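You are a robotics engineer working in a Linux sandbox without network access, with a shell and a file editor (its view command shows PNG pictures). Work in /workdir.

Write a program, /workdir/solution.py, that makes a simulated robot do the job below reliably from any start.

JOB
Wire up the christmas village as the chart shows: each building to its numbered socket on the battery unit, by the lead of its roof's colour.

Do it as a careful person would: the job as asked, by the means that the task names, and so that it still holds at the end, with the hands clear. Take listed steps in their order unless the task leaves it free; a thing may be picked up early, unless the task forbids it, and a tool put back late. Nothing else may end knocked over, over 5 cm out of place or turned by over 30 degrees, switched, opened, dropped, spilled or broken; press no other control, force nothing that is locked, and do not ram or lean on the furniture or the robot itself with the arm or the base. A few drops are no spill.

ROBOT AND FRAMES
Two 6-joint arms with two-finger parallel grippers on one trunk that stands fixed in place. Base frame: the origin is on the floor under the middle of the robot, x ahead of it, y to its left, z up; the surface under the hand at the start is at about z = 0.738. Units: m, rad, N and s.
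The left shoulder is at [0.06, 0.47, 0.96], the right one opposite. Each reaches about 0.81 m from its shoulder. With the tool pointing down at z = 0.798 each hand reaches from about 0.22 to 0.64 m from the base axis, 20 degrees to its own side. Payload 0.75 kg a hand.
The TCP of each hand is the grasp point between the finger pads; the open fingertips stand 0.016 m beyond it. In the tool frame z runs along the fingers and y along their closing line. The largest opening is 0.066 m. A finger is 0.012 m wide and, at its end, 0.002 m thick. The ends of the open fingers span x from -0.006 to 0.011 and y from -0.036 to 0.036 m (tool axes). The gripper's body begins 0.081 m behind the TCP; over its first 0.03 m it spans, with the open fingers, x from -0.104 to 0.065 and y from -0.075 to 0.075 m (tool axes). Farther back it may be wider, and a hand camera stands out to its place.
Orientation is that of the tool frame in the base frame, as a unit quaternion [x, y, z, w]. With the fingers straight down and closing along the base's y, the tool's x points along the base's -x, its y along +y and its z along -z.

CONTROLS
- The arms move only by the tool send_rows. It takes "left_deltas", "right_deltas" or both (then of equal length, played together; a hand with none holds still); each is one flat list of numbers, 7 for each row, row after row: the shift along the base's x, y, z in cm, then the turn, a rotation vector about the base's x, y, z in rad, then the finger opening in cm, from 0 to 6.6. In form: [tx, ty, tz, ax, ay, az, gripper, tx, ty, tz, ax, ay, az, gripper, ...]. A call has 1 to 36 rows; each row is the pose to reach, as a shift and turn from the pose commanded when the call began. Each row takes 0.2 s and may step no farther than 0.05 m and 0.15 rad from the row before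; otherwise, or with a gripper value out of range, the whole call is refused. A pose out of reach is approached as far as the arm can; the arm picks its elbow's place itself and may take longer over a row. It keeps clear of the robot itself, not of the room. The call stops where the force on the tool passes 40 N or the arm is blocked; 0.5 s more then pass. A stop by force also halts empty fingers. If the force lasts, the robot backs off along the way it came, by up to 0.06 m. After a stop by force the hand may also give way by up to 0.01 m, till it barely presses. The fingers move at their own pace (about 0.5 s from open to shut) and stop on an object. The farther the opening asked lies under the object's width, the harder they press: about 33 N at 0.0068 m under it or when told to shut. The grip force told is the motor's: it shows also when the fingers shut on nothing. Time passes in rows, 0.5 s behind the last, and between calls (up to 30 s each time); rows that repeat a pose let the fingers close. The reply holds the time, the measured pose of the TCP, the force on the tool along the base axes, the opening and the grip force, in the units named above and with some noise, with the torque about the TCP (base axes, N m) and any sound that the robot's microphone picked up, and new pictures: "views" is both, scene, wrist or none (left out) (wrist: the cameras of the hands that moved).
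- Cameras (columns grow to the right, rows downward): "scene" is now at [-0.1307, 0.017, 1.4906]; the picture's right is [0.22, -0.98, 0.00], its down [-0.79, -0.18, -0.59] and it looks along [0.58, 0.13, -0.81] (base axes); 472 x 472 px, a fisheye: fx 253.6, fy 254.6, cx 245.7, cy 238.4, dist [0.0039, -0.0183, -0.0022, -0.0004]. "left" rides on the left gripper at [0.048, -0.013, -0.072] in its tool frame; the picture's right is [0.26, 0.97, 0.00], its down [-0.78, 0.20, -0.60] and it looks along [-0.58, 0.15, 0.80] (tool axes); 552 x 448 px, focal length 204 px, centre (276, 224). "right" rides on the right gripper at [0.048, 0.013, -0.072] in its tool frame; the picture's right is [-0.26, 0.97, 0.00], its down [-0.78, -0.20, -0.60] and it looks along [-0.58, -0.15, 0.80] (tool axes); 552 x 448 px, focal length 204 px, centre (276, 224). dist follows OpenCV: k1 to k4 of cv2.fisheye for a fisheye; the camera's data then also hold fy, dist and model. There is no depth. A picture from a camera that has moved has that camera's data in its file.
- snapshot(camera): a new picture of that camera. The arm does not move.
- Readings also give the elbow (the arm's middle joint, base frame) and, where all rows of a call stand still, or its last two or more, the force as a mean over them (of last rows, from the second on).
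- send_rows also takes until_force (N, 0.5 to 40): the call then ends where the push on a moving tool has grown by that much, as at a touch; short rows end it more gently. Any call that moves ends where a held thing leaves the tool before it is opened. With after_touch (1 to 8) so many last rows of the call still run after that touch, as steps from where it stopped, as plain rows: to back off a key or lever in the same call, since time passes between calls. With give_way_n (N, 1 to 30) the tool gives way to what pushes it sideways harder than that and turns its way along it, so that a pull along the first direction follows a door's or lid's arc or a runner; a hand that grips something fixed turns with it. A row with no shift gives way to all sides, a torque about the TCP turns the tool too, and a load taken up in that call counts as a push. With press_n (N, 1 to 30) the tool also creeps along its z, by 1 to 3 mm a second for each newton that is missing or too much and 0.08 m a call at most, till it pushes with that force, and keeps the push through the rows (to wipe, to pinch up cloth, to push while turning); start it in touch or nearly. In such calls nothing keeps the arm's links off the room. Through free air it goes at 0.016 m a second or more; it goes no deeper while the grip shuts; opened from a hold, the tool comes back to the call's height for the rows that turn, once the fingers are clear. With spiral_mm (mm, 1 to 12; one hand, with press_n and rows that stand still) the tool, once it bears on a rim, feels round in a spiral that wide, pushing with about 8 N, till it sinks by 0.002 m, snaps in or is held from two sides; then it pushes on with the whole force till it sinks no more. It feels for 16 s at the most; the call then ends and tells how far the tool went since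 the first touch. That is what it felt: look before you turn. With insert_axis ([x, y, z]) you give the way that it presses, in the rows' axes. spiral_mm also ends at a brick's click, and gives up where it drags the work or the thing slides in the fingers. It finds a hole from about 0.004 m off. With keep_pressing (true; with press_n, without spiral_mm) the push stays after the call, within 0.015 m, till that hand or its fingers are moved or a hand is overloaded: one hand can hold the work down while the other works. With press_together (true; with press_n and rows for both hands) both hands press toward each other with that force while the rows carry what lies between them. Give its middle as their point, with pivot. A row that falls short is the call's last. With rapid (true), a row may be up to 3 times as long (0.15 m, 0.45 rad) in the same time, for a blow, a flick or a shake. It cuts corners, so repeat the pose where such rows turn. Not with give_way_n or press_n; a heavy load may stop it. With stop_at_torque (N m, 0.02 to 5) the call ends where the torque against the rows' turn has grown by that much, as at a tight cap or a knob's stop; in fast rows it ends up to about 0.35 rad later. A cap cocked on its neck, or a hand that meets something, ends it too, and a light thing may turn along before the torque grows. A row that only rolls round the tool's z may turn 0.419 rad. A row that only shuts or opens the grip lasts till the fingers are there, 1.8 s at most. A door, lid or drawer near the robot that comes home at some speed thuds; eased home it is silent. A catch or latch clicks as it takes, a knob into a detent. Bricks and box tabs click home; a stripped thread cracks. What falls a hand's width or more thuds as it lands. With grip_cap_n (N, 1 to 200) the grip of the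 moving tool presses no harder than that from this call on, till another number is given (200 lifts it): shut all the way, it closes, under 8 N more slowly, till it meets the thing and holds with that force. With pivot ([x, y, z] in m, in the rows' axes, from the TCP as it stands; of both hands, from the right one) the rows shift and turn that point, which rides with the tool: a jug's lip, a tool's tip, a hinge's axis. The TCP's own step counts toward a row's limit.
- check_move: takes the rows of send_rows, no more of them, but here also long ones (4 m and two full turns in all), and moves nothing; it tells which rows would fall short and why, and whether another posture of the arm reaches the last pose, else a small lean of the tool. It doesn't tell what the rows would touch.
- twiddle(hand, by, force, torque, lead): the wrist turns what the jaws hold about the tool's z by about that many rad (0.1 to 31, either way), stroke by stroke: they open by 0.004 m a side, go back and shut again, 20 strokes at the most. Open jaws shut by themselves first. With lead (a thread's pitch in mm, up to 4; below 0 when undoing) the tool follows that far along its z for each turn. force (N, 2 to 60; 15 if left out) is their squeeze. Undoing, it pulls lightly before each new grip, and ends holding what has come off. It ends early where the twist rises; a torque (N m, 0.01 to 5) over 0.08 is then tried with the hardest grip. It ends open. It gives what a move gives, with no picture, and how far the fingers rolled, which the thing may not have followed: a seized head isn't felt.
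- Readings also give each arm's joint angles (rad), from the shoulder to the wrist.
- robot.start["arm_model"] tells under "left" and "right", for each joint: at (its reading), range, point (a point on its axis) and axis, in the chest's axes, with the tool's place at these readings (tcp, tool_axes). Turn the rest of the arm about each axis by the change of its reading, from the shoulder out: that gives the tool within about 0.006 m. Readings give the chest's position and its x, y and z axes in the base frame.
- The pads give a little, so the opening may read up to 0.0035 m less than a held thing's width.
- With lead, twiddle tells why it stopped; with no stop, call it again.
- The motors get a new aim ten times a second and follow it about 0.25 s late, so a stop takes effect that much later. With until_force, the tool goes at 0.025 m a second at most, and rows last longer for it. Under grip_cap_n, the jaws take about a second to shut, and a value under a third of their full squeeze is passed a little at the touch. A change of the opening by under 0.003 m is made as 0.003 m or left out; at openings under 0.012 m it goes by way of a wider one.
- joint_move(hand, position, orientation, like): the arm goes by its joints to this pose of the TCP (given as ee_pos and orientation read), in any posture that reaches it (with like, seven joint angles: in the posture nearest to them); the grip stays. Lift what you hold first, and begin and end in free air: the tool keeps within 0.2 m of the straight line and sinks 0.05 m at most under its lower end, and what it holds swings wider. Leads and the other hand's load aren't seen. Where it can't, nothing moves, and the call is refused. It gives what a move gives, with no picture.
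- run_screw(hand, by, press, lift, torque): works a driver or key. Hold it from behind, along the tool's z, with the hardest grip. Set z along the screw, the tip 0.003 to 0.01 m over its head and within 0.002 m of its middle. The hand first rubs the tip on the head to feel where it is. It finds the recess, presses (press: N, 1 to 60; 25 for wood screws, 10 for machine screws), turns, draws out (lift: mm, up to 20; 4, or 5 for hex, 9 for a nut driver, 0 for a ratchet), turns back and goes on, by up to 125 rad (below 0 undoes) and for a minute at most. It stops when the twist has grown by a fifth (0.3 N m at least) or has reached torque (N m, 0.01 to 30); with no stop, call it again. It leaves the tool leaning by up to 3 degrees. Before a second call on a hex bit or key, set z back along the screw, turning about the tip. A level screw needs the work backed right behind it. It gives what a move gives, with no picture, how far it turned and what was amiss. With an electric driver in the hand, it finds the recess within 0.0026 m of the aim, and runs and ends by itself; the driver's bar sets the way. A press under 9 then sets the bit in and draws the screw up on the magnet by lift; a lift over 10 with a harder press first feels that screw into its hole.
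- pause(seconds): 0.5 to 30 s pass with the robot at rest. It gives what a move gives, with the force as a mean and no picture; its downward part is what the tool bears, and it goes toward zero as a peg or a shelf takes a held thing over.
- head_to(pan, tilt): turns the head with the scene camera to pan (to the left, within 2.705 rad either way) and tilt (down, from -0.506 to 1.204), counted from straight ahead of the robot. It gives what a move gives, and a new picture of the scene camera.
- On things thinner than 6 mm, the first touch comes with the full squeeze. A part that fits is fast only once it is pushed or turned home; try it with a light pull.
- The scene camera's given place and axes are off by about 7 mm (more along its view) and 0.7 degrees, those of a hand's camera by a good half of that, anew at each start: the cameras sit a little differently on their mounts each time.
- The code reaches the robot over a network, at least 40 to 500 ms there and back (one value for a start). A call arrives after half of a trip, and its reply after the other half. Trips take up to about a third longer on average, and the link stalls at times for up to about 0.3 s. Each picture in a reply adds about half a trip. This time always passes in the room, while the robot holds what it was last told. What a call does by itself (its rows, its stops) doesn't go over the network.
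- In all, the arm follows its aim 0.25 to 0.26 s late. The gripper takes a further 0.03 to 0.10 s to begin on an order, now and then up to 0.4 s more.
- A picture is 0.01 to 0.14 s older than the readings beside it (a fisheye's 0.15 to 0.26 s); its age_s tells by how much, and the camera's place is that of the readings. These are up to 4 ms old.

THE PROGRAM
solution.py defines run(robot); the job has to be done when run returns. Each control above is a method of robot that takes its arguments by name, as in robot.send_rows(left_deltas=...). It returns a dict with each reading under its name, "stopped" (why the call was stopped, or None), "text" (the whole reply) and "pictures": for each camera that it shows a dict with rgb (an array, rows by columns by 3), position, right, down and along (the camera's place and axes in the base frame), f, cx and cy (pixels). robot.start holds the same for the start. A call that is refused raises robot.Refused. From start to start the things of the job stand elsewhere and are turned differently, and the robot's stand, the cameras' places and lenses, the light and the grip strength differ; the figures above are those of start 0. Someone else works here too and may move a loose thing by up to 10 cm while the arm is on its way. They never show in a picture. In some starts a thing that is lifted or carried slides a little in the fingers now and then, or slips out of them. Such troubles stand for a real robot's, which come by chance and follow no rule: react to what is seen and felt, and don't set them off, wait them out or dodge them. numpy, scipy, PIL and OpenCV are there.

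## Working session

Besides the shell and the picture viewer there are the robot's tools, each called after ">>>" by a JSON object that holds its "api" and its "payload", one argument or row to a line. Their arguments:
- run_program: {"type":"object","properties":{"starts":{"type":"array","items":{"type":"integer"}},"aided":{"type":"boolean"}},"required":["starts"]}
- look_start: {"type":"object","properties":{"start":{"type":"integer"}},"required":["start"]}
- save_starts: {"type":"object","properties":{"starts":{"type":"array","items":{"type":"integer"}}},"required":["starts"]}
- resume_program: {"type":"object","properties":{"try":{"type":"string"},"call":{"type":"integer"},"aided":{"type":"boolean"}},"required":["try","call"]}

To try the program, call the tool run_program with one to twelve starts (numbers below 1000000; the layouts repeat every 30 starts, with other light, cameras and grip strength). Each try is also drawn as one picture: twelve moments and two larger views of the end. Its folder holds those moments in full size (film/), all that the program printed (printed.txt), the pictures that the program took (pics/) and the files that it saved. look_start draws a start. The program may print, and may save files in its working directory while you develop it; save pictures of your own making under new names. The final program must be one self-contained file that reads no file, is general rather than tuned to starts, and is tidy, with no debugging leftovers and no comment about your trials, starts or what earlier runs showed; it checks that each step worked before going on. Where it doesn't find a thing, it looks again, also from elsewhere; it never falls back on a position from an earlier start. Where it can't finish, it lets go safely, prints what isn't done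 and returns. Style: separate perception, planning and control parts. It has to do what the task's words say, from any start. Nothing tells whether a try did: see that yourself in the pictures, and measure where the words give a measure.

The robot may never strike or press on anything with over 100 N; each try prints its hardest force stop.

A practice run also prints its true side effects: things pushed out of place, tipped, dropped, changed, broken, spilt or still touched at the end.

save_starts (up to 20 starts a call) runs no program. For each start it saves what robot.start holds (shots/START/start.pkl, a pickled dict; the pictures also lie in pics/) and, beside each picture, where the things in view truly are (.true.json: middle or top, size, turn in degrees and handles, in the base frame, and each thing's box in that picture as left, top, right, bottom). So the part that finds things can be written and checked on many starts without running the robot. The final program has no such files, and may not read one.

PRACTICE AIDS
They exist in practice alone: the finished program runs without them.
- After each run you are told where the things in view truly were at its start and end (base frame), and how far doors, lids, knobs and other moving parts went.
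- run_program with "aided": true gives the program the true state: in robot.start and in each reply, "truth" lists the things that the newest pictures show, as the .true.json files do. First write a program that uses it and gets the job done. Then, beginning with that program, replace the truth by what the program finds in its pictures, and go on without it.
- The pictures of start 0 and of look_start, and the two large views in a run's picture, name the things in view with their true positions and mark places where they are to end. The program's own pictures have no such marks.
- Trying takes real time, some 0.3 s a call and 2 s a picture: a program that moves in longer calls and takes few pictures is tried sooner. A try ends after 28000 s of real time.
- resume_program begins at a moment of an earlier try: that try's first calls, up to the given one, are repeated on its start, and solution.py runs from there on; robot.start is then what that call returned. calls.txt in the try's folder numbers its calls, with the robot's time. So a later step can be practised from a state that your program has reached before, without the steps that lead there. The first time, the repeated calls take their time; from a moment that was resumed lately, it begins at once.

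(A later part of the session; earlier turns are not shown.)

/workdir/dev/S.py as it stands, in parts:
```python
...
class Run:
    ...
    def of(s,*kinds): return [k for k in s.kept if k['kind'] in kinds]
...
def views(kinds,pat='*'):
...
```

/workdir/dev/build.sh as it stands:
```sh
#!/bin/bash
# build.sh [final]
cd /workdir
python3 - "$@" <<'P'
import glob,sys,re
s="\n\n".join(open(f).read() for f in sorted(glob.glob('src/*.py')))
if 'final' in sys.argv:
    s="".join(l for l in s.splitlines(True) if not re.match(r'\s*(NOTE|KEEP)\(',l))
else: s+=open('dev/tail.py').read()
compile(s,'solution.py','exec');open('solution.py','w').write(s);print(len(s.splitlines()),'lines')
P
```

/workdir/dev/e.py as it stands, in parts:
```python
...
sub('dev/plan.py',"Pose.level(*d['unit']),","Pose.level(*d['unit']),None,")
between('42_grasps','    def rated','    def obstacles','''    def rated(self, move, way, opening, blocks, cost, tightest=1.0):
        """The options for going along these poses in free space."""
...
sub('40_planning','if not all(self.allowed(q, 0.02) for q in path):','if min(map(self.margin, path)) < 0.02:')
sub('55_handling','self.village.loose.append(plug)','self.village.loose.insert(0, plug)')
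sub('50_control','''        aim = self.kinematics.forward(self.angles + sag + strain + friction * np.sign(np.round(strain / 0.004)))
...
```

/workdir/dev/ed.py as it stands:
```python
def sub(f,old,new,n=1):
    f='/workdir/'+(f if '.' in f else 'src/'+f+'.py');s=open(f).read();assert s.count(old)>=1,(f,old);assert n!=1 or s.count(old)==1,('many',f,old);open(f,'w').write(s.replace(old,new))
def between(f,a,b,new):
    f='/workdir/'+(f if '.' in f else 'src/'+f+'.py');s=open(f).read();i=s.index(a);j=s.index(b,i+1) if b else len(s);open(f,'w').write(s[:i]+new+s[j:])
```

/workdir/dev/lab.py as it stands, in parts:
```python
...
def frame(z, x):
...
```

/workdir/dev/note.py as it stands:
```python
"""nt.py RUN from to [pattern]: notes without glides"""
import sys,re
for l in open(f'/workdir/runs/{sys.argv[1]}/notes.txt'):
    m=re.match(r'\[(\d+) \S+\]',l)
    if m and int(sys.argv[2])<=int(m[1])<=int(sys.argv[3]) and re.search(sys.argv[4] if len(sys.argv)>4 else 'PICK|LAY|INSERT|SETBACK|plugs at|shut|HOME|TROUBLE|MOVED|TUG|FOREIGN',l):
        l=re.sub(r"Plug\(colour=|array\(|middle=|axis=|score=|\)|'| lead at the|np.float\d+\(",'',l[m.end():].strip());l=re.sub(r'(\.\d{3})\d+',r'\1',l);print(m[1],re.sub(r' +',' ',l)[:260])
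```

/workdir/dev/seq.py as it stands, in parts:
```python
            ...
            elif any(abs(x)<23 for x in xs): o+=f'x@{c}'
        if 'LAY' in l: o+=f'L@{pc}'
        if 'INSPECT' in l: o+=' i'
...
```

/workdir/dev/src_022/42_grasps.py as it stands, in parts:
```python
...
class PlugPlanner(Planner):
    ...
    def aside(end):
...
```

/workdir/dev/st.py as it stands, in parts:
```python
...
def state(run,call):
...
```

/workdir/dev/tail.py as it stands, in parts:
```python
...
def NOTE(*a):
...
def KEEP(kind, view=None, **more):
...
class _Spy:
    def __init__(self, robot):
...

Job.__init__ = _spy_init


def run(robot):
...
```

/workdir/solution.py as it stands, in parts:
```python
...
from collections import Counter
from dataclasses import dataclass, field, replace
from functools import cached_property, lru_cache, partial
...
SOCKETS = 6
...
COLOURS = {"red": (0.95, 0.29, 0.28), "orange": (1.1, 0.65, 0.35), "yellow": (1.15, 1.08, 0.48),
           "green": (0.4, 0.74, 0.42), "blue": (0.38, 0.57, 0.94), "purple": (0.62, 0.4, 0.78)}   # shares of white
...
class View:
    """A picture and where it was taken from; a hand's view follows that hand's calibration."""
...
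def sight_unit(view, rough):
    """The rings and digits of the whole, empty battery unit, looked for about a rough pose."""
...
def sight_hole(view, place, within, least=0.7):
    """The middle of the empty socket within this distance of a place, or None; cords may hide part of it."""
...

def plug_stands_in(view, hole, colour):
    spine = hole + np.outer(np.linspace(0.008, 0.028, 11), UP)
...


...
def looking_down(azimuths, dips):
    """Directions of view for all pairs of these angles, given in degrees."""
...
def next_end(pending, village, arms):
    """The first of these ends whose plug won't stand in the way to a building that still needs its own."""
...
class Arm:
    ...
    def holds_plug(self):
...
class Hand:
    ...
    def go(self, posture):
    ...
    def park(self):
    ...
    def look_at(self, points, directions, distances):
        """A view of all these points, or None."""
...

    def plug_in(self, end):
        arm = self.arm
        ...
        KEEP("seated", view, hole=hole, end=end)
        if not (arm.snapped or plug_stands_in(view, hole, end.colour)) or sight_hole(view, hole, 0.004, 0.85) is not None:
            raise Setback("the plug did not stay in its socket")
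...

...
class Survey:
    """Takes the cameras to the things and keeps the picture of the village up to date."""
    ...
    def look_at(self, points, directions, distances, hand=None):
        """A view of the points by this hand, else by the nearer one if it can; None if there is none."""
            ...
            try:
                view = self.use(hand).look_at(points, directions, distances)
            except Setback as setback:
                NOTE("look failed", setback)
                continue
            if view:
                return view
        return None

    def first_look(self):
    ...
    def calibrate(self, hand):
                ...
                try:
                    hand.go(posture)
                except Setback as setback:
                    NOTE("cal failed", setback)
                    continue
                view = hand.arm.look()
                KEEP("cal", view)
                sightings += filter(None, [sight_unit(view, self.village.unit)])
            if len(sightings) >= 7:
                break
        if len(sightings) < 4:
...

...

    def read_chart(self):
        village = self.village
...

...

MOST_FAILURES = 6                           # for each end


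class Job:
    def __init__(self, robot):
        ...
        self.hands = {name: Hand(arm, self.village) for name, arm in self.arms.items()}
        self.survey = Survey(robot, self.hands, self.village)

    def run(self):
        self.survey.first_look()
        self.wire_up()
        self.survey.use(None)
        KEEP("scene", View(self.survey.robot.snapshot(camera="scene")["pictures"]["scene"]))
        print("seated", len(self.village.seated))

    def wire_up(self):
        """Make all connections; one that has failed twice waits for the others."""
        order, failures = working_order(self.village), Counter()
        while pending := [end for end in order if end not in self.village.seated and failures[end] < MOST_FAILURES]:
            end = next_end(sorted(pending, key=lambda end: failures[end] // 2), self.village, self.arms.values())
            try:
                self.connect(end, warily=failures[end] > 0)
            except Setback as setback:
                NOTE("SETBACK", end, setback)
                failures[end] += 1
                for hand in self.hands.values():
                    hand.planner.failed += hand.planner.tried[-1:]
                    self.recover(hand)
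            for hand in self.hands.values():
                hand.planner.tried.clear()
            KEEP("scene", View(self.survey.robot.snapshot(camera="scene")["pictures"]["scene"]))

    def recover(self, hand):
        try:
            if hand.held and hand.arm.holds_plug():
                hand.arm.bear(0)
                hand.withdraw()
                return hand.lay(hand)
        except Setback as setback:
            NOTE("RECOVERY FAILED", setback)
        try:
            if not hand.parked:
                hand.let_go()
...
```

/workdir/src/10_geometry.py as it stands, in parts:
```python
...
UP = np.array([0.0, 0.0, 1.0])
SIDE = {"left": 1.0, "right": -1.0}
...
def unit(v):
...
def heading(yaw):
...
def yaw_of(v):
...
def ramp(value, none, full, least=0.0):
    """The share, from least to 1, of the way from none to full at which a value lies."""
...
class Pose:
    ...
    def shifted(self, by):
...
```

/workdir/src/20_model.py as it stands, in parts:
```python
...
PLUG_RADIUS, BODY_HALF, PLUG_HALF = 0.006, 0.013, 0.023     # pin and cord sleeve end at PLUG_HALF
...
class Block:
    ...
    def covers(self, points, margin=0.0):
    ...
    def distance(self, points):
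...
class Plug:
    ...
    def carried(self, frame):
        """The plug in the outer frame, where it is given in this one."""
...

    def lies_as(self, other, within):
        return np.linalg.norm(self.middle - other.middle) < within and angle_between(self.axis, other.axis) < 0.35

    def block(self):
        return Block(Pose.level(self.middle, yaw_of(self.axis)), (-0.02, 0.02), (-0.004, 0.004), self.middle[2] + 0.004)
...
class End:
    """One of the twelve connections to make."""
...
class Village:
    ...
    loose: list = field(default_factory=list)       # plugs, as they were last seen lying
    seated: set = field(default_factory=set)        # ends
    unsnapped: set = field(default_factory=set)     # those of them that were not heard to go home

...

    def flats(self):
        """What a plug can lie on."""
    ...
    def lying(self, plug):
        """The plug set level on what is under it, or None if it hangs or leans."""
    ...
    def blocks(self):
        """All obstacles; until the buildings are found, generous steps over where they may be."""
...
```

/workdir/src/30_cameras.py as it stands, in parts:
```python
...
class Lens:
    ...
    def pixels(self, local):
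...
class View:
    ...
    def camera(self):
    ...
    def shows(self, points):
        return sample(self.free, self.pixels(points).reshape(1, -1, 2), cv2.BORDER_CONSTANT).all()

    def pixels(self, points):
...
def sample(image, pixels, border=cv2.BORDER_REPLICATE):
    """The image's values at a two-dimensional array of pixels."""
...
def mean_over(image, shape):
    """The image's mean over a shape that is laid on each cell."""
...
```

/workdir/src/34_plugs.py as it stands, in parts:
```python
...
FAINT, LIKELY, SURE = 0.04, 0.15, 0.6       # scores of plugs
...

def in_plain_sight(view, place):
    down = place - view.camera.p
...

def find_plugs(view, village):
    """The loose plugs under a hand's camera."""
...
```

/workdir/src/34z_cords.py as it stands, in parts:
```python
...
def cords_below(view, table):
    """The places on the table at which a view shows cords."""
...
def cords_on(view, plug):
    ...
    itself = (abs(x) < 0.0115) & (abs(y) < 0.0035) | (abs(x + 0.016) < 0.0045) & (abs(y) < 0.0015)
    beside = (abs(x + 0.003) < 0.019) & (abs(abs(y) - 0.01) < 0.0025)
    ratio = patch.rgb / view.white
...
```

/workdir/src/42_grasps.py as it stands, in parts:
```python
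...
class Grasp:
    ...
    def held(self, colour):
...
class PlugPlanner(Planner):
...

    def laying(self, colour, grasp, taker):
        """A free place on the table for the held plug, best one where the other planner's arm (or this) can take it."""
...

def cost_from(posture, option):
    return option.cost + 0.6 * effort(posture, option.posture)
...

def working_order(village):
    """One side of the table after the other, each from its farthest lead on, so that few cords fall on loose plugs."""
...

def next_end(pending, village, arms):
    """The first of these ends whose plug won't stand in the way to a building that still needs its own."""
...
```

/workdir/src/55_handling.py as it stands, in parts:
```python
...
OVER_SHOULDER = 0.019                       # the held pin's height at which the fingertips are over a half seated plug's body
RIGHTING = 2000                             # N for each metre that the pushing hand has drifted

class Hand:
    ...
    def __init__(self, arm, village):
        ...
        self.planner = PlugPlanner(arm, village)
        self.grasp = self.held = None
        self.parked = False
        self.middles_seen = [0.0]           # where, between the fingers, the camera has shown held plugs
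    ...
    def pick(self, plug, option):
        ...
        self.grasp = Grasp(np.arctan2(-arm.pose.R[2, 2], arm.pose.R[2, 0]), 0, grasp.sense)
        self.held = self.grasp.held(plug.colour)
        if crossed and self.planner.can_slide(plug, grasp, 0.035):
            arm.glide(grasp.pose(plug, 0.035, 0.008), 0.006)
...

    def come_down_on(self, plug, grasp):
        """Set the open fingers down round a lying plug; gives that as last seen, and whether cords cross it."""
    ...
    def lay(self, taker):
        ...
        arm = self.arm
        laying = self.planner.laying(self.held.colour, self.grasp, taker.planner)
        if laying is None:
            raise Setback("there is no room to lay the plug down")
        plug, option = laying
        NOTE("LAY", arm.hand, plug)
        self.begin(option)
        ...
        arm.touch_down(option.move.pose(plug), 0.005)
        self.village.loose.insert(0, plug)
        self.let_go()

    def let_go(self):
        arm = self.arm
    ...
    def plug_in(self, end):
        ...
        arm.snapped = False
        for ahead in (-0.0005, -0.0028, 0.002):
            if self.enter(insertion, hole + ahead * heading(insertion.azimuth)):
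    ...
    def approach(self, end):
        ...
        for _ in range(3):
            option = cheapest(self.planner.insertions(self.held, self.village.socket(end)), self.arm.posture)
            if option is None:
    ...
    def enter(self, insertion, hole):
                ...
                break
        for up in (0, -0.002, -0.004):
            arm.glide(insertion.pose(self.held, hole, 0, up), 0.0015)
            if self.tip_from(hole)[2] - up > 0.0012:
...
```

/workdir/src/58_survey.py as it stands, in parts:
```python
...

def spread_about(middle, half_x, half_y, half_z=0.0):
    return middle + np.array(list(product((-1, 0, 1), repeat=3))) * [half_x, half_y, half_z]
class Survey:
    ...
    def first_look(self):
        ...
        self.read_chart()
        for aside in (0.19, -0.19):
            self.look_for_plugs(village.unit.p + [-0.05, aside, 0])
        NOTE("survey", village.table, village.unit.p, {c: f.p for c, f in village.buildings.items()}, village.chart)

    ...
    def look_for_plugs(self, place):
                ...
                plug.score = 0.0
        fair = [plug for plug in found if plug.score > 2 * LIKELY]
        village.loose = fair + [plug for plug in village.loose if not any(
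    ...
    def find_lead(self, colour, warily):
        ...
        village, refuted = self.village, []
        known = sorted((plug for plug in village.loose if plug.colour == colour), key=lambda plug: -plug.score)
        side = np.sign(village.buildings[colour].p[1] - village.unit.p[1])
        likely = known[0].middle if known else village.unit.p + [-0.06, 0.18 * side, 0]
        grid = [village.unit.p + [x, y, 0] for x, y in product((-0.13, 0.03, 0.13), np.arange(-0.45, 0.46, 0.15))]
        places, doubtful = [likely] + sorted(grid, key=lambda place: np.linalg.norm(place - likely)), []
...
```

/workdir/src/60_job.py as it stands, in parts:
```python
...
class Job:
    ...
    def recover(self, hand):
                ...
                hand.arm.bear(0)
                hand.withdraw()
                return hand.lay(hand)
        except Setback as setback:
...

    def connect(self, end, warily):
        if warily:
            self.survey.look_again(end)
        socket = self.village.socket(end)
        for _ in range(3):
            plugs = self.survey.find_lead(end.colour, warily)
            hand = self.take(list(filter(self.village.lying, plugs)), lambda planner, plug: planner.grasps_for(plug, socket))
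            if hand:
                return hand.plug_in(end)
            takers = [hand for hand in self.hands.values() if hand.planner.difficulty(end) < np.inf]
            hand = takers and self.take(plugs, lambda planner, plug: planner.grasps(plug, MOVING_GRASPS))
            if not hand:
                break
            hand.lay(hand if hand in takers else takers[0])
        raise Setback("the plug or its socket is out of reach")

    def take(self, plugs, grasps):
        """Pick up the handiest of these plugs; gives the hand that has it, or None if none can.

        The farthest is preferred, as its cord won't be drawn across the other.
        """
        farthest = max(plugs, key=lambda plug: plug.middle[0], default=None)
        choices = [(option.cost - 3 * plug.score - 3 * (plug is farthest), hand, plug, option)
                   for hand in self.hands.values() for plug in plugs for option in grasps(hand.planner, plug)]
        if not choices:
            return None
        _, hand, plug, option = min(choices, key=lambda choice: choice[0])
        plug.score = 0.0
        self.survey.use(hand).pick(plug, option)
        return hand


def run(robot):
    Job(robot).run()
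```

View /workdir/dev/v/a.png

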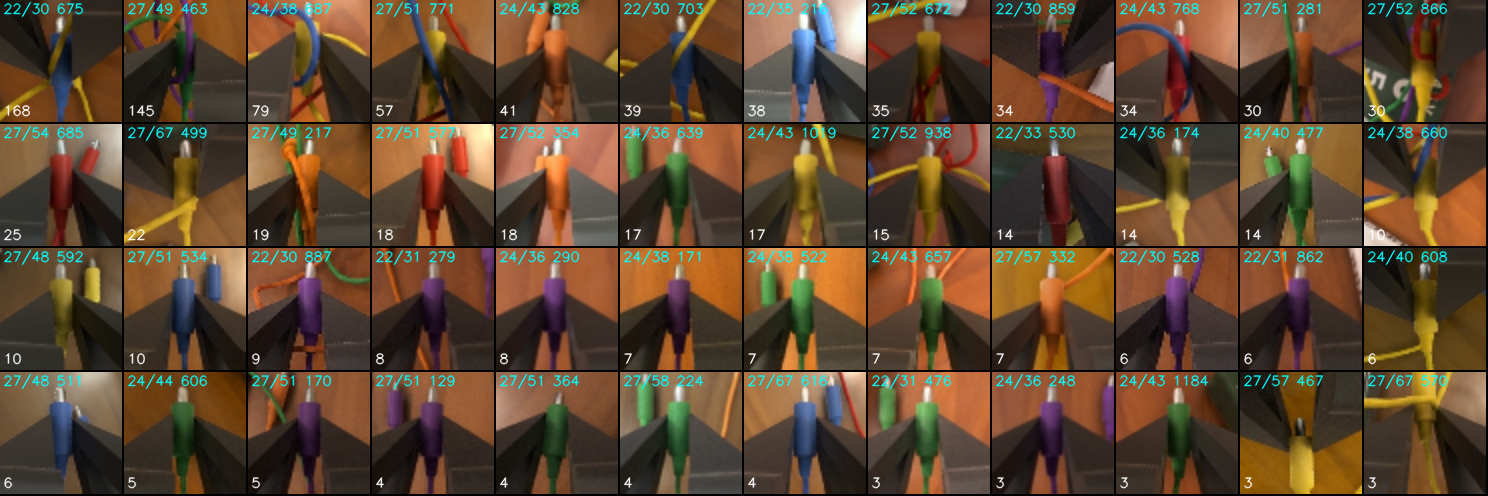

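```bash
cd /workdir/dev; python3 - <<'E'
from ed import *
sub('34z_cords','beside = (abs(x + 0.003) < 0.019)','beside = (abs(x) < 0.024)')
# model
between('20_model','    def lies_as','    def block(self)','')
sub('20_model','''    seated: set = field(default_factory=set)        # ends
''','''    cords: np.ndarray = field(default_factory=lambda: np.zeros((0, 3)))    # places at which cords were last seen
    seated: set = field(default_factory=set)        # ends
''')
sub('20_model','''    def flats(self):''','''    def side(self, colour):
        """1 for the buildings in the left half of the row, -1 for the others."""
        return 1 if self.buildings[colour].p[1] > np.median([frame.p[1] for frame in self.buildings.values()]) else -1

    def plugs(self, colour, least=0.0):
        """The two likeliest loose plugs of a colour, as far as they have this score."""
        return sorted((plug for plug in self.loose if plug.colour == colour and plug.score >= least),
                      key=lambda plug: -plug.score)[:2]

    def flats(self):''')
# planning
between('42_grasps','    def laying(','def cost_from','''    def free_places(self, origin):
        """Where on the table a plug may be laid that was taken at origin, each with its cost, cheapest first."""
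        village = self.village
        places = np.array([[village.unit.p[0] + x, village.unit.p[1] + y, village.table + PLUG_RADIUS]
                           for x, y in product(np.arange(-0.14, 0.09, 0.02), np.arange(-0.34, 0.35, 0.02))])
        others = village.blocks()[1:] + [plug.block() for plug in village.loose if plug.score]
        anchors = [village.socket(end).p for end in village.seated if end.colour == origin.colour]
        places = places[np.all([block.distance(places) > 0.032 for block in others]
                               + [np.linalg.norm(places - anchor, axis=1) < TETHER for anchor in anchors], 0)]
        own = replace(origin.block(), x=(-0.09, 0.03)).covers(village.cords, 0.01)
        crowded = (np.linalg.norm(places[:, None] - village.cords[~own], axis=-1) < 0.024).sum(1)
        costs = 20 * np.linalg.norm(places - origin.middle, axis=1) + 3 * ramp(crowded, 1, 6)
        return [(places[i], costs[i]) for i in np.argsort(costs)]

    def laying(self, origin, grasp, taker):
        """How to lay the held plug near its origin, best so that the other planner's arm (or this) can take it."""
        root, best = origin.middle - 0.12 * origin.axis, (np.inf, None, None)
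        for place, toil in self.free_places(origin):
            for bend in np.radians(sorted(range(-160, 181, 20), key=abs)):
                if toil + 1.5 * abs(bend) + 1 > best[0]:
                    break
                plug, sprung = (Plug(origin.colour, place, heading(yaw_of(place - root) + share * bend), 1.0)
                                for share in (1, 0.8))
                for option in self.grasps(plug, [grasp]):
                    taking = min((other.cost for other in taker.grasps(sprung, PLUGGING_GRASPS[:1])), default=20)
                    cost = toil + 1.5 * abs(bend) + option.cost + taking
                    best = min(best, (cost, plug, option), key=lambda entry: entry[0])
        return best[1:]


''')
between('42_grasps','def working_order','def next_end','''def inner_first(plugs, socket):
    """A lead's plugs, first the one on the socket's side: its cord won't be drawn across the other."""
    across = np.cross(UP, sum(plug.axis for plug in plugs))
    across *= np.sign(across @ (socket.p - np.mean([plug.middle for plug in plugs], 0)))
    return sorted(plugs, key=lambda plug: -plug.middle @ across)


def working_order(village):
    """One side of the table after the other, each from its farthest lead on, so that few cords fall on loose plugs."""
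    def turn_of(colour):
        return village.side(colour), -max((plug.middle[0] for plug in village.plugs(colour, LIKELY)), default=0)

    return [End(colour, at_unit) for colour, at_unit in product(sorted(village.buildings, key=turn_of), (False, True))]


''')
# survey
sub('58_survey','''        for aside in (0.19, -0.19):
            self.look_for_plugs(village.unit.p + [-0.05, aside, 0])
''','''        for side, (ahead, aside) in product((1, -1), LEAD_PLACES):
            if any(len(village.plugs(colour, SURE)) < 2 for colour in village.buildings if village.side(colour) == side):
                self.look_for_plugs(village.unit.p + [ahead, side * aside, 0])
''')
sub('58_survey','def spread_about','''LEAD_PLACES = [(0.03, 0.19), (-0.11, 0.17), (-0.12, 0.03), (-0.1, 0.31), (-0.22, 0.17)]     # from the unit: ahead, outward


def spread_about''')
sub('58_survey','''        fair = [plug for plug in found''','''        village.cords = np.array([place for place in village.cords if not in_plain_sight(view, place)]
                                 + [place for place in cords_below(view, village.table) if in_plain_sight(view, place)])
        fair = [plug for plug in found''')
sub('58_survey','''        village.cords = np.array([place for place in village.cords if not in_plain_sight(view, place)]
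                                 + [place for place in cords_below(view, village.table) if in_plain_sight(view, place)])
''','''        cords = cords_below(view, village.table)
        village.cords = np.vstack([village.cords[~in_plain_sight(view, village.cords)], cords[in_plain_sight(view, cords)]])
''')
between('34_plugs','def in_plain_sight','def find_plugs','''def in_plain_sight(view, places):
    """Whether a view looks steeply down on these places, and shows what is round them."""
    down = places - view.camera.p
    around = places[..., None, :] + 0.018 * np.array([heading(yaw) for yaw in np.arange(6) * np.pi / 3])
    return (np.linalg.norm(down[..., :2], axis=-1) < -down[..., 2]) & view.shows(around).all(-1)


''')
sub('30_cameras','''        return sample(self.free, self.pixels(points).reshape(1, -1, 2), cv2.BORDER_CONSTANT).all()
''','''        columns, rows = np.moveaxis(np.clip(self.pixels(points) + 1.5, 0, self.lens.size + 1).astype(int), -1, 0)
        return np.pad(self.free, 1)[rows, columns] > 0
''')
sub('58_survey','''        known = sorted((plug for plug in village.loose if plug.colour == colour), key=lambda plug: -plug.score)
        side = np.sign(village.buildings[colour].p[1] - village.unit.p[1])
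        likely = known[0].middle if known else village.unit.p + [-0.06, 0.18 * side, 0]
''','''        known = village.plugs(colour)
        likely = known[0].middle if known else village.unit.p + [-0.06, 0.18 * village.side(colour), 0]
''')
# handling
sub('55_handling','self.grasp = self.held = None\n','self.grasp = self.held = self.origin = None       # the held plug: in the tool\'s frame, and as it lay\n')
between('55_handling','        self.held = self.grasp.held(plug.colour)\n','    def come_down_on','''        self.held, self.origin = self.grasp.held(plug.colour), plug
        if crossed and self.planner.can_slide(plug, grasp, 0.035):
            arm.glide(grasp.pose(plug, 0.035, 0.008), 0.006)
        arm.glide(grasp.way(plug)[0])
        view = arm.look()
        self.check_grip(view)
        if self.carries_cord(view):
            self.origin = replace(plug, middle=plug.middle - 0.06 * plug.axis)
            raise Setback(f"a cord has come along with the {plug.colour} plug")

    def carries_cord(self, view):
        """Whether a cord shows at the held plug, and stays there as the hand moves aside."""
        arm = self.arm
        suspect = cords_on(view, self.held.carried(arm.pose))
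        if suspect.sum() > CORD_CELLS:
            _, across, along = arm.pose.R.T
            arm.glide(arm.pose.shifted(-0.015 * np.sign(across[0]) * across - 0.018 * along))
            view = arm.look()
            NOTE("  SUSPECT", suspect.sum())
            suspect = (mean_over(suspect, np.ones((3, 3))) > 0.1) & cords_on(view, self.held.carried(arm.pose))
            NOTE("  then", suspect.sum())
        return suspect.sum() > CORD_CELLS

''')
sub('55_handling','RIGHTING = 2000 ','CORD_CELLS = 18                             # how much of a held plug\'s portrait a cord covers at least\nRIGHTING = 2000 ')
sub('55_handling','''        laying = self.planner.laying(self.held.colour, self.grasp, taker.planner)
        if laying is None:
            raise Setback("there is no room to lay the plug down")
        plug, option = laying
''','''        plug, option = self.planner.laying(self.origin, self.grasp, taker.planner)
        if plug is None:
            raise Setback("there is no room to lay the plug down")
''')
sub('55_handling','''        self.village.loose.insert(0, plug)
        self.let_go()
''','''        self.village.loose.insert(0, plug)
        self.let_go()
        return plug
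''')
sub('55_handling','for ahead in (-0.0005, -0.0028, 0.002):','for ahead in (-0.0014, -0.0034, 0.001):')
sub('55_handling','self.planner.insertions(self.held, self.village.socket(end))','self.planner.insertions(self.held, self.village.socket(end), 1.15)')
sub('55_handling','''                break
        for up in (0, -0.002, -0.004):''','''                break
        if np.hypot(*self.tip_from(hole)[:2]) > 0.006:
            raise Setback("something holds the hand back")
        for up in (0, -0.002, -0.004):''')
# job
sub('60_job','''                hand.withdraw()
''','''                if hand.arm.pose.R[2, 0] < 0:
                    hand.withdraw()
''')
between('60_job','    def connect(','def run(robot)','''    def connect(self, end, warily):
        """Take a plug and put it in; one that no hand can take for that is first laid otherwise."""
        if warily:
            self.survey.look_again(end)
        socket, laid = self.village.socket(end), None
        takers = [hand for hand in self.hands.values() if hand.planner.difficulty(end) < np.inf]
        for _ in range(3 if takers else 0):
            plugs = inner_first(self.survey.find_lead(end.colour, warily and not laid), socket)
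            if laid:
                plugs.sort(key=lambda plug: np.linalg.norm(plug.middle - laid.middle))
            for plug in plugs:
                if self.village.lying(plug) and (hand := self.take(plug, lambda planner: planner.grasps_for(plug, socket))):
                    return hand.plug_in(end)
                if hand := self.take(plug, lambda planner: planner.grasps(plug, MOVING_GRASPS)):
                    laid = hand.lay(hand if hand in takers else takers[0])
                    break
            else:
                break
        raise Setback("the plug or its socket is out of reach")

    def take(self, plug, grasps):
        """Pick up a plug by the best of the grasps that the hands' planners offer; gives the hand that has it, or None."""
        choices = [(hand, option) for hand in self.hands.values() for option in grasps(hand.planner)]
        if not choices:
            return None
        hand, option = min(choices, key=lambda choice: choice[1].cost)
        plug.score = 0.0
        self.survey.use(hand).pick(plug, option)
        return hand


''')
E
./build.sh; cat > t.py <<'E'
from st import *
for run,call in (('027_start47',410),('027_start50',366),('027_start57',406),('027_start67',438),('027_start54',400),('027_start54',485),('027_start32',291),('027_start57',292),('027_start50',640),('027_start49',266)):
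    R,k,v,P=state(run,call);k=[q for q in R.of('leads') if q['call']<=call][-1];view=R.view(k);view.calibration.white=next(e['white'] for e in views(['leads'],run) if e['hand']==k['hand'])
    c=cords_below(view,v.table);v.cords=c[in_plain_sight(view,c)];in_plain_sight(view,np.zeros((0,3)))
    col=next(q for q in R.of('pick','held') if q['call']>call);col=(col.get('plug') or col['held']).colour;end=End(col,End(col,False) in v.seated);s=v.socket(end)
    plugs=inner_first([p for p in k['found'] if p.colour==col and p.score>.3],s)
    if not plugs: continue
    p=plugs[0]
    for q in v.loose:
        if np.linalg.norm(q.middle-p.middle)<.005: q.score=0
    d=[(round(o.cost,1),h) for h in SIDE for o in P[h].grasps_for(p,s)]
    print(run,end,len(v.cords),p.middle[:2]*1e3,round(np.degrees(yaw_of(p.axis))),'direct',min(d,default=None),end=' ')
    ch=[(h,o) for h in SIDE for o in P[h].grasps(p,MOVING_GRASPS)]
    if not ch: print('no move');continue
    h,o=min(ch,key=lambda c:c[1].cost);tk=[x for x in SIDE if P[x].difficulty(end)<np.inf];t=h if h in tk else tk[0];t0=time.time()
    q,o2=P[h].laying(p,Grasp(o.move.dip,0,o.move.sense),P[t])
    print(h,np.degrees([o.move.dip,o.move.skew,o.move.lean]),o.move.sense,round(o.cost,1),'->',t,q and ((q.middle-p.middle)[:2]*1e3,round(np.degrees(yaw_of(q.axis))),round(o2.cost,1)),round(time.time()-t0,1))
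E
python3 t.py
```

```text
2175 lines
027_start47 yellow lead at the building 467 [520.37 105.92] -102 direct (np.float64(6.8), 'left') left [48. 13.  0.] 1 3.5 -> left (array([-86.77,  -2.29]), -133, np.float64(0.0)) 0.0
027_start50 yellow lead at the building 615 [515.56 147.61] -83 direct (np.float64(9.0), 'left') left [66.  0.  0.] 1 0.0 -> left (array([ 3.62, -6.08]), -62, np.float64(0.0)) 0.1
027_start57 yellow lead at the building 180 [490.5  225.97] -106 direct (np.float64(6.0), 'left') left [84.  0.  0.] 1 0.0 -> left (array([15.49, 27.86]), -81, np.float64(0.5)) 0.0
027_start67 yellow lead at the building 438 [519.79 161.34] -105 direct (np.float64(7.3), 'left') left [84.  0.  0.] -1 1.3 -> left (array([ 3.25, 43.62]), -91, np.float64(0.7)) 0.3
027_start54 yellow lead at the building 521 [535.46  87.67] -99 direct None left [48.  0.  0.] 1 0.1 -> right (array([-160.22, -203.85]), -39, np.float64(0.1)) 3.5
027_start54 yellow lead at the battery unit 414 [483.58  78.04] -80 direct None left [48.  0.  0.] 1 0.0 -> right (array([-148.34,   65.79]), 62, np.float64(0.0)) 3.3
027_start32 green lead at the building 441 [ 345.6  -120.22] 92 direct None right [48.  0.  0.] 1 0.0 -> left (array([ 43.37, -20.87]), -71, np.float64(0.5)) 5.4
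027_start57 orange lead at the building 344 [371.88 -68.74] 167 direct None left [66.  0.  0.] -1 0.0 -> right (array([-25.89, -37.42]), 104, np.float64(0.0)) 0.4
027_start50 red lead at the battery unit 123 [451.41 240.77] -158 direct None left [48.  0.  0.] -1 0.0 -> left (array([-32.23,   0.76]), -103, np.float64(0.0)) 1.2
027_start49 orange lead at the battery unit 340 [ 462.98 -204.01] -156 direct None right [ 48. -26.   0.] -1 5.3 -> right (array([-109.49, -125.66]), -121, np.float64(0.0)) 2.2
```

```bash
cd /workdir/dev; python3 - <<'E'
from ed import *
sub('42_grasps','''        costs = 20 * np.linalg.norm(places - origin.middle, axis=1) + 3 * ramp(crowded, 1, 6)
''','''        costs = np.polyval([120, 15, 0], np.linalg.norm(places - origin.middle, axis=1)) + 3 * ramp(crowded, 1, 6)
''')
between('60_job','MOST_FAILURES','class Job','''MOST_FAILURES, MOST_FAILURES_IN_ALL = 6, 16         # for one end, and for the whole job


''')
between('60_job','    def run(self):','    def connect(','''    def run(self):
        try:
            self.survey.first_look()
            self.wire_up()
            if self.survey.check_connections():
                self.wire_up()
        except Setback as setback:
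            print(f"Stopped: {setback}.")
        finally:
            self.clear_hands()
        KEEP("scene", View(self.survey.robot.snapshot(camera="scene")["pictures"]["scene"]))
        self.report()

    def wire_up(self):
        """Make all connections; one that has failed three times waits for the others."""
        order, failures = working_order(self.village), Counter()
        while failures.total() < MOST_FAILURES_IN_ALL:
            pending = [end for end in order if end not in self.village.seated and failures[end] < MOST_FAILURES]
            if not pending:
                return
            end = next_end(sorted(pending, key=lambda end: failures[end] // 3), self.village, self.arms.values())
            try:
                self.connect(end, warily=failures[end] > 0)
            except Setback as setback:
                NOTE("SETBACK", end, setback)
                failures[end] += 1
                self.troubles[end] = str(setback)
                for hand in self.hands.values():
                    hand.recover()
            for hand in self.hands.values():
                hand.planner.tried.clear()
            KEEP("scene", View(self.survey.robot.snapshot(camera="scene")["pictures"]["scene"]))

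''')
sub('60_job','''        self.survey = Survey(robot, self.hands, self.village)
''','''        self.survey = Survey(robot, self.hands, self.village)
        self.troubles = {}                  # what last went wrong at each end
''')
sub('60_job','''        return hand


def run(robot)''','''        return hand

    def clear_hands(self):
        for hand, _ in product(self.hands.values(), range(2)):
            try:
                if hand.held:
                    hand.recover()
                hand.park()
            except Setback:
                hand.recover()

    def report(self):
        village = self.village
        for end in (End(colour, at_unit) for colour, at_unit in product(COLOURS, (False, True))):
            if end not in village.seated:
                print(f"Not done: the {end} ({self.troubles.get(end, 'not begun')}).")
            elif end in village.unsnapped:
                print(f"Not sure: the {end} stands in its socket, but was not heard to snap home.")
        print(f"{len(village.seated)} of {2 * SOCKETS} plugs are in their sockets.")


def run(robot)''')
sub('60_job','failures.total()','sum(failures.values())')
sub('55_handling','''    def plug_in(self, end):''','''    def recover(self):
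        """After a setback: put down what is held, get clear of the work, and shun the move that failed."""
        self.planner.failed += self.planner.tried[-1:]
        with suppress(Setback):
            if self.held and self.arm.holds_plug():
                if self.arm.pose.R[2, 0] < 0:
                    self.withdraw()
                self.lay(self)
                return
        with suppress(Setback):
            if not self.parked:
                self.let_go()

    def plug_in(self, end):''')
sub('00_header','from dataclasses','from contextlib import suppress\nfrom dataclasses')
sub('58_survey','''    def read_chart(self):''','''    def check_connections(self):
        """Look at all the sockets once more; gives the ends whose plugs have come out."""
        village, unseen, empty = self.village, set(self.village.seated), set()
        for end in sorted(unseen, key=lambda end: -village.socket(end).p[1]):
            view = end in unseen and self.look_at(spread_about(village.socket(end).p, 0.03, 0.1, 0.02),
                                                  looking_down((-30, 0, 30), (55, 65)), (0.27, 0.31))
            for other in list(unseen) if view else []:
                hole = village.socket(other).p
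                if in_plain_sight(view, hole):
                    unseen.remove(other)
                    if shows_empty(view, hole) and not plug_stands_in(view, hole, other.colour):
                        empty.add(other)
            KEEP("check", view or None)
        NOTE("CHECK", [str(end) for end in empty], len(unseen))
        village.seated -= empty
        village.unsnapped -= empty
        return empty

    def read_chart(self):''')
sub('35_sockets','def plug_stands_in','''def shows_empty(view, hole):
    return sight_hole(view, hole, 0.004, 0.85) is not None


def plug_stands_in''')
sub('55_handling','sight_hole(view, hole, 0.004, 0.85) is not None:','shows_empty(view, hole):')
sub('58_survey','''            try:
                view = self.use(hand).look_at(points, directions, distances)
            except Setback as setback:
                NOTE("look failed", setback)
                continue
            if view:
                return view
''','''            with suppress(Setback):
                if view := self.use(hand).look_at(points, directions, distances):
                    return view
''')
sub('58_survey','''                try:
                    hand.go(posture)
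                except Setback as setback:
                    NOTE("cal failed", setback)
                    continue
                view = hand.arm.look()
                KEEP("cal", view)
                sightings += filter(None, [sight_unit(view, self.village.unit)])
''','''                with suppress(Setback):
                    hand.go(posture)
                    view = hand.arm.look()
                    KEEP("cal", view)
                    sightings += filter(None, [sight_unit(view, self.village.unit)])
''')
sub('dev/tail.py','Job.__init__ = _spy_init\n','''Job.__init__ = _spy_init
Setback.__init__ = lambda self, text: (NOTE("raised", text), Exception.__init__(self, text))[1]
''')
sub('dev/seq.py',"        if 'LAY' in l:","        if 'SUSPECT' in l: o+='q'\n        if 'come along' in l and 'raised' in l: o+='Q'\n        if 'MOVED' in l: o+='M'\n        if 'CHECK' in l: o+=' '+l.split('CHECK')[1].strip()\n        if 'LAY' in l:")
E
./build.sh; cat > lint.py <<'E'
"""names used but never defined; defined but never used"""
import ast,builtins,re,sys
src=open('/workdir/solution.py').read().split('# ---- development')[0];t=ast.parse(src)
defs={n.id for n in ast.walk(t) if isinstance(n,ast.Name) and isinstance(n.ctx,ast.Store)}|{n.name for n in ast.walk(t) if isinstance(n,(ast.FunctionDef,ast.ClassDef,ast.ExceptHandler))}|{n.arg for n in ast.walk(t) if isinstance(n,ast.arg)}|{(n.asname or n.name) for n in ast.walk(t) if isinstance(n,ast.alias)}
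used={n.id for n in ast.walk(t) if isinstance(n,ast.Name) and isinstance(n.ctx,ast.Load)}
attrs={n.attr for n in ast.walk(t) if isinstance(n,ast.Attribute) and isinstance(n.ctx,ast.Load)}
print('undefined',used-defs-set(dir(builtins)));print('unused',defs-used-attrs-{None,'_','run'}-{d for d in defs if d and d.startswith('__')})
print('long',[i+1 for i,l in enumerate(src.splitlines()) if len(l)>120 and not re.match(r'\s*(NOTE|KEEP)',l)])
E
python3 lint.py
```

```text
2218 lines
undefined {'NOTE', 'KEEP', '_tilt'}
unused {'mark_places'}
long [861, 932, 1305, 1366, 1450, 1518, 1551, 1740, 1822, 1874, 1941, 1992, 2004, 2025, 2093, 2103]
```

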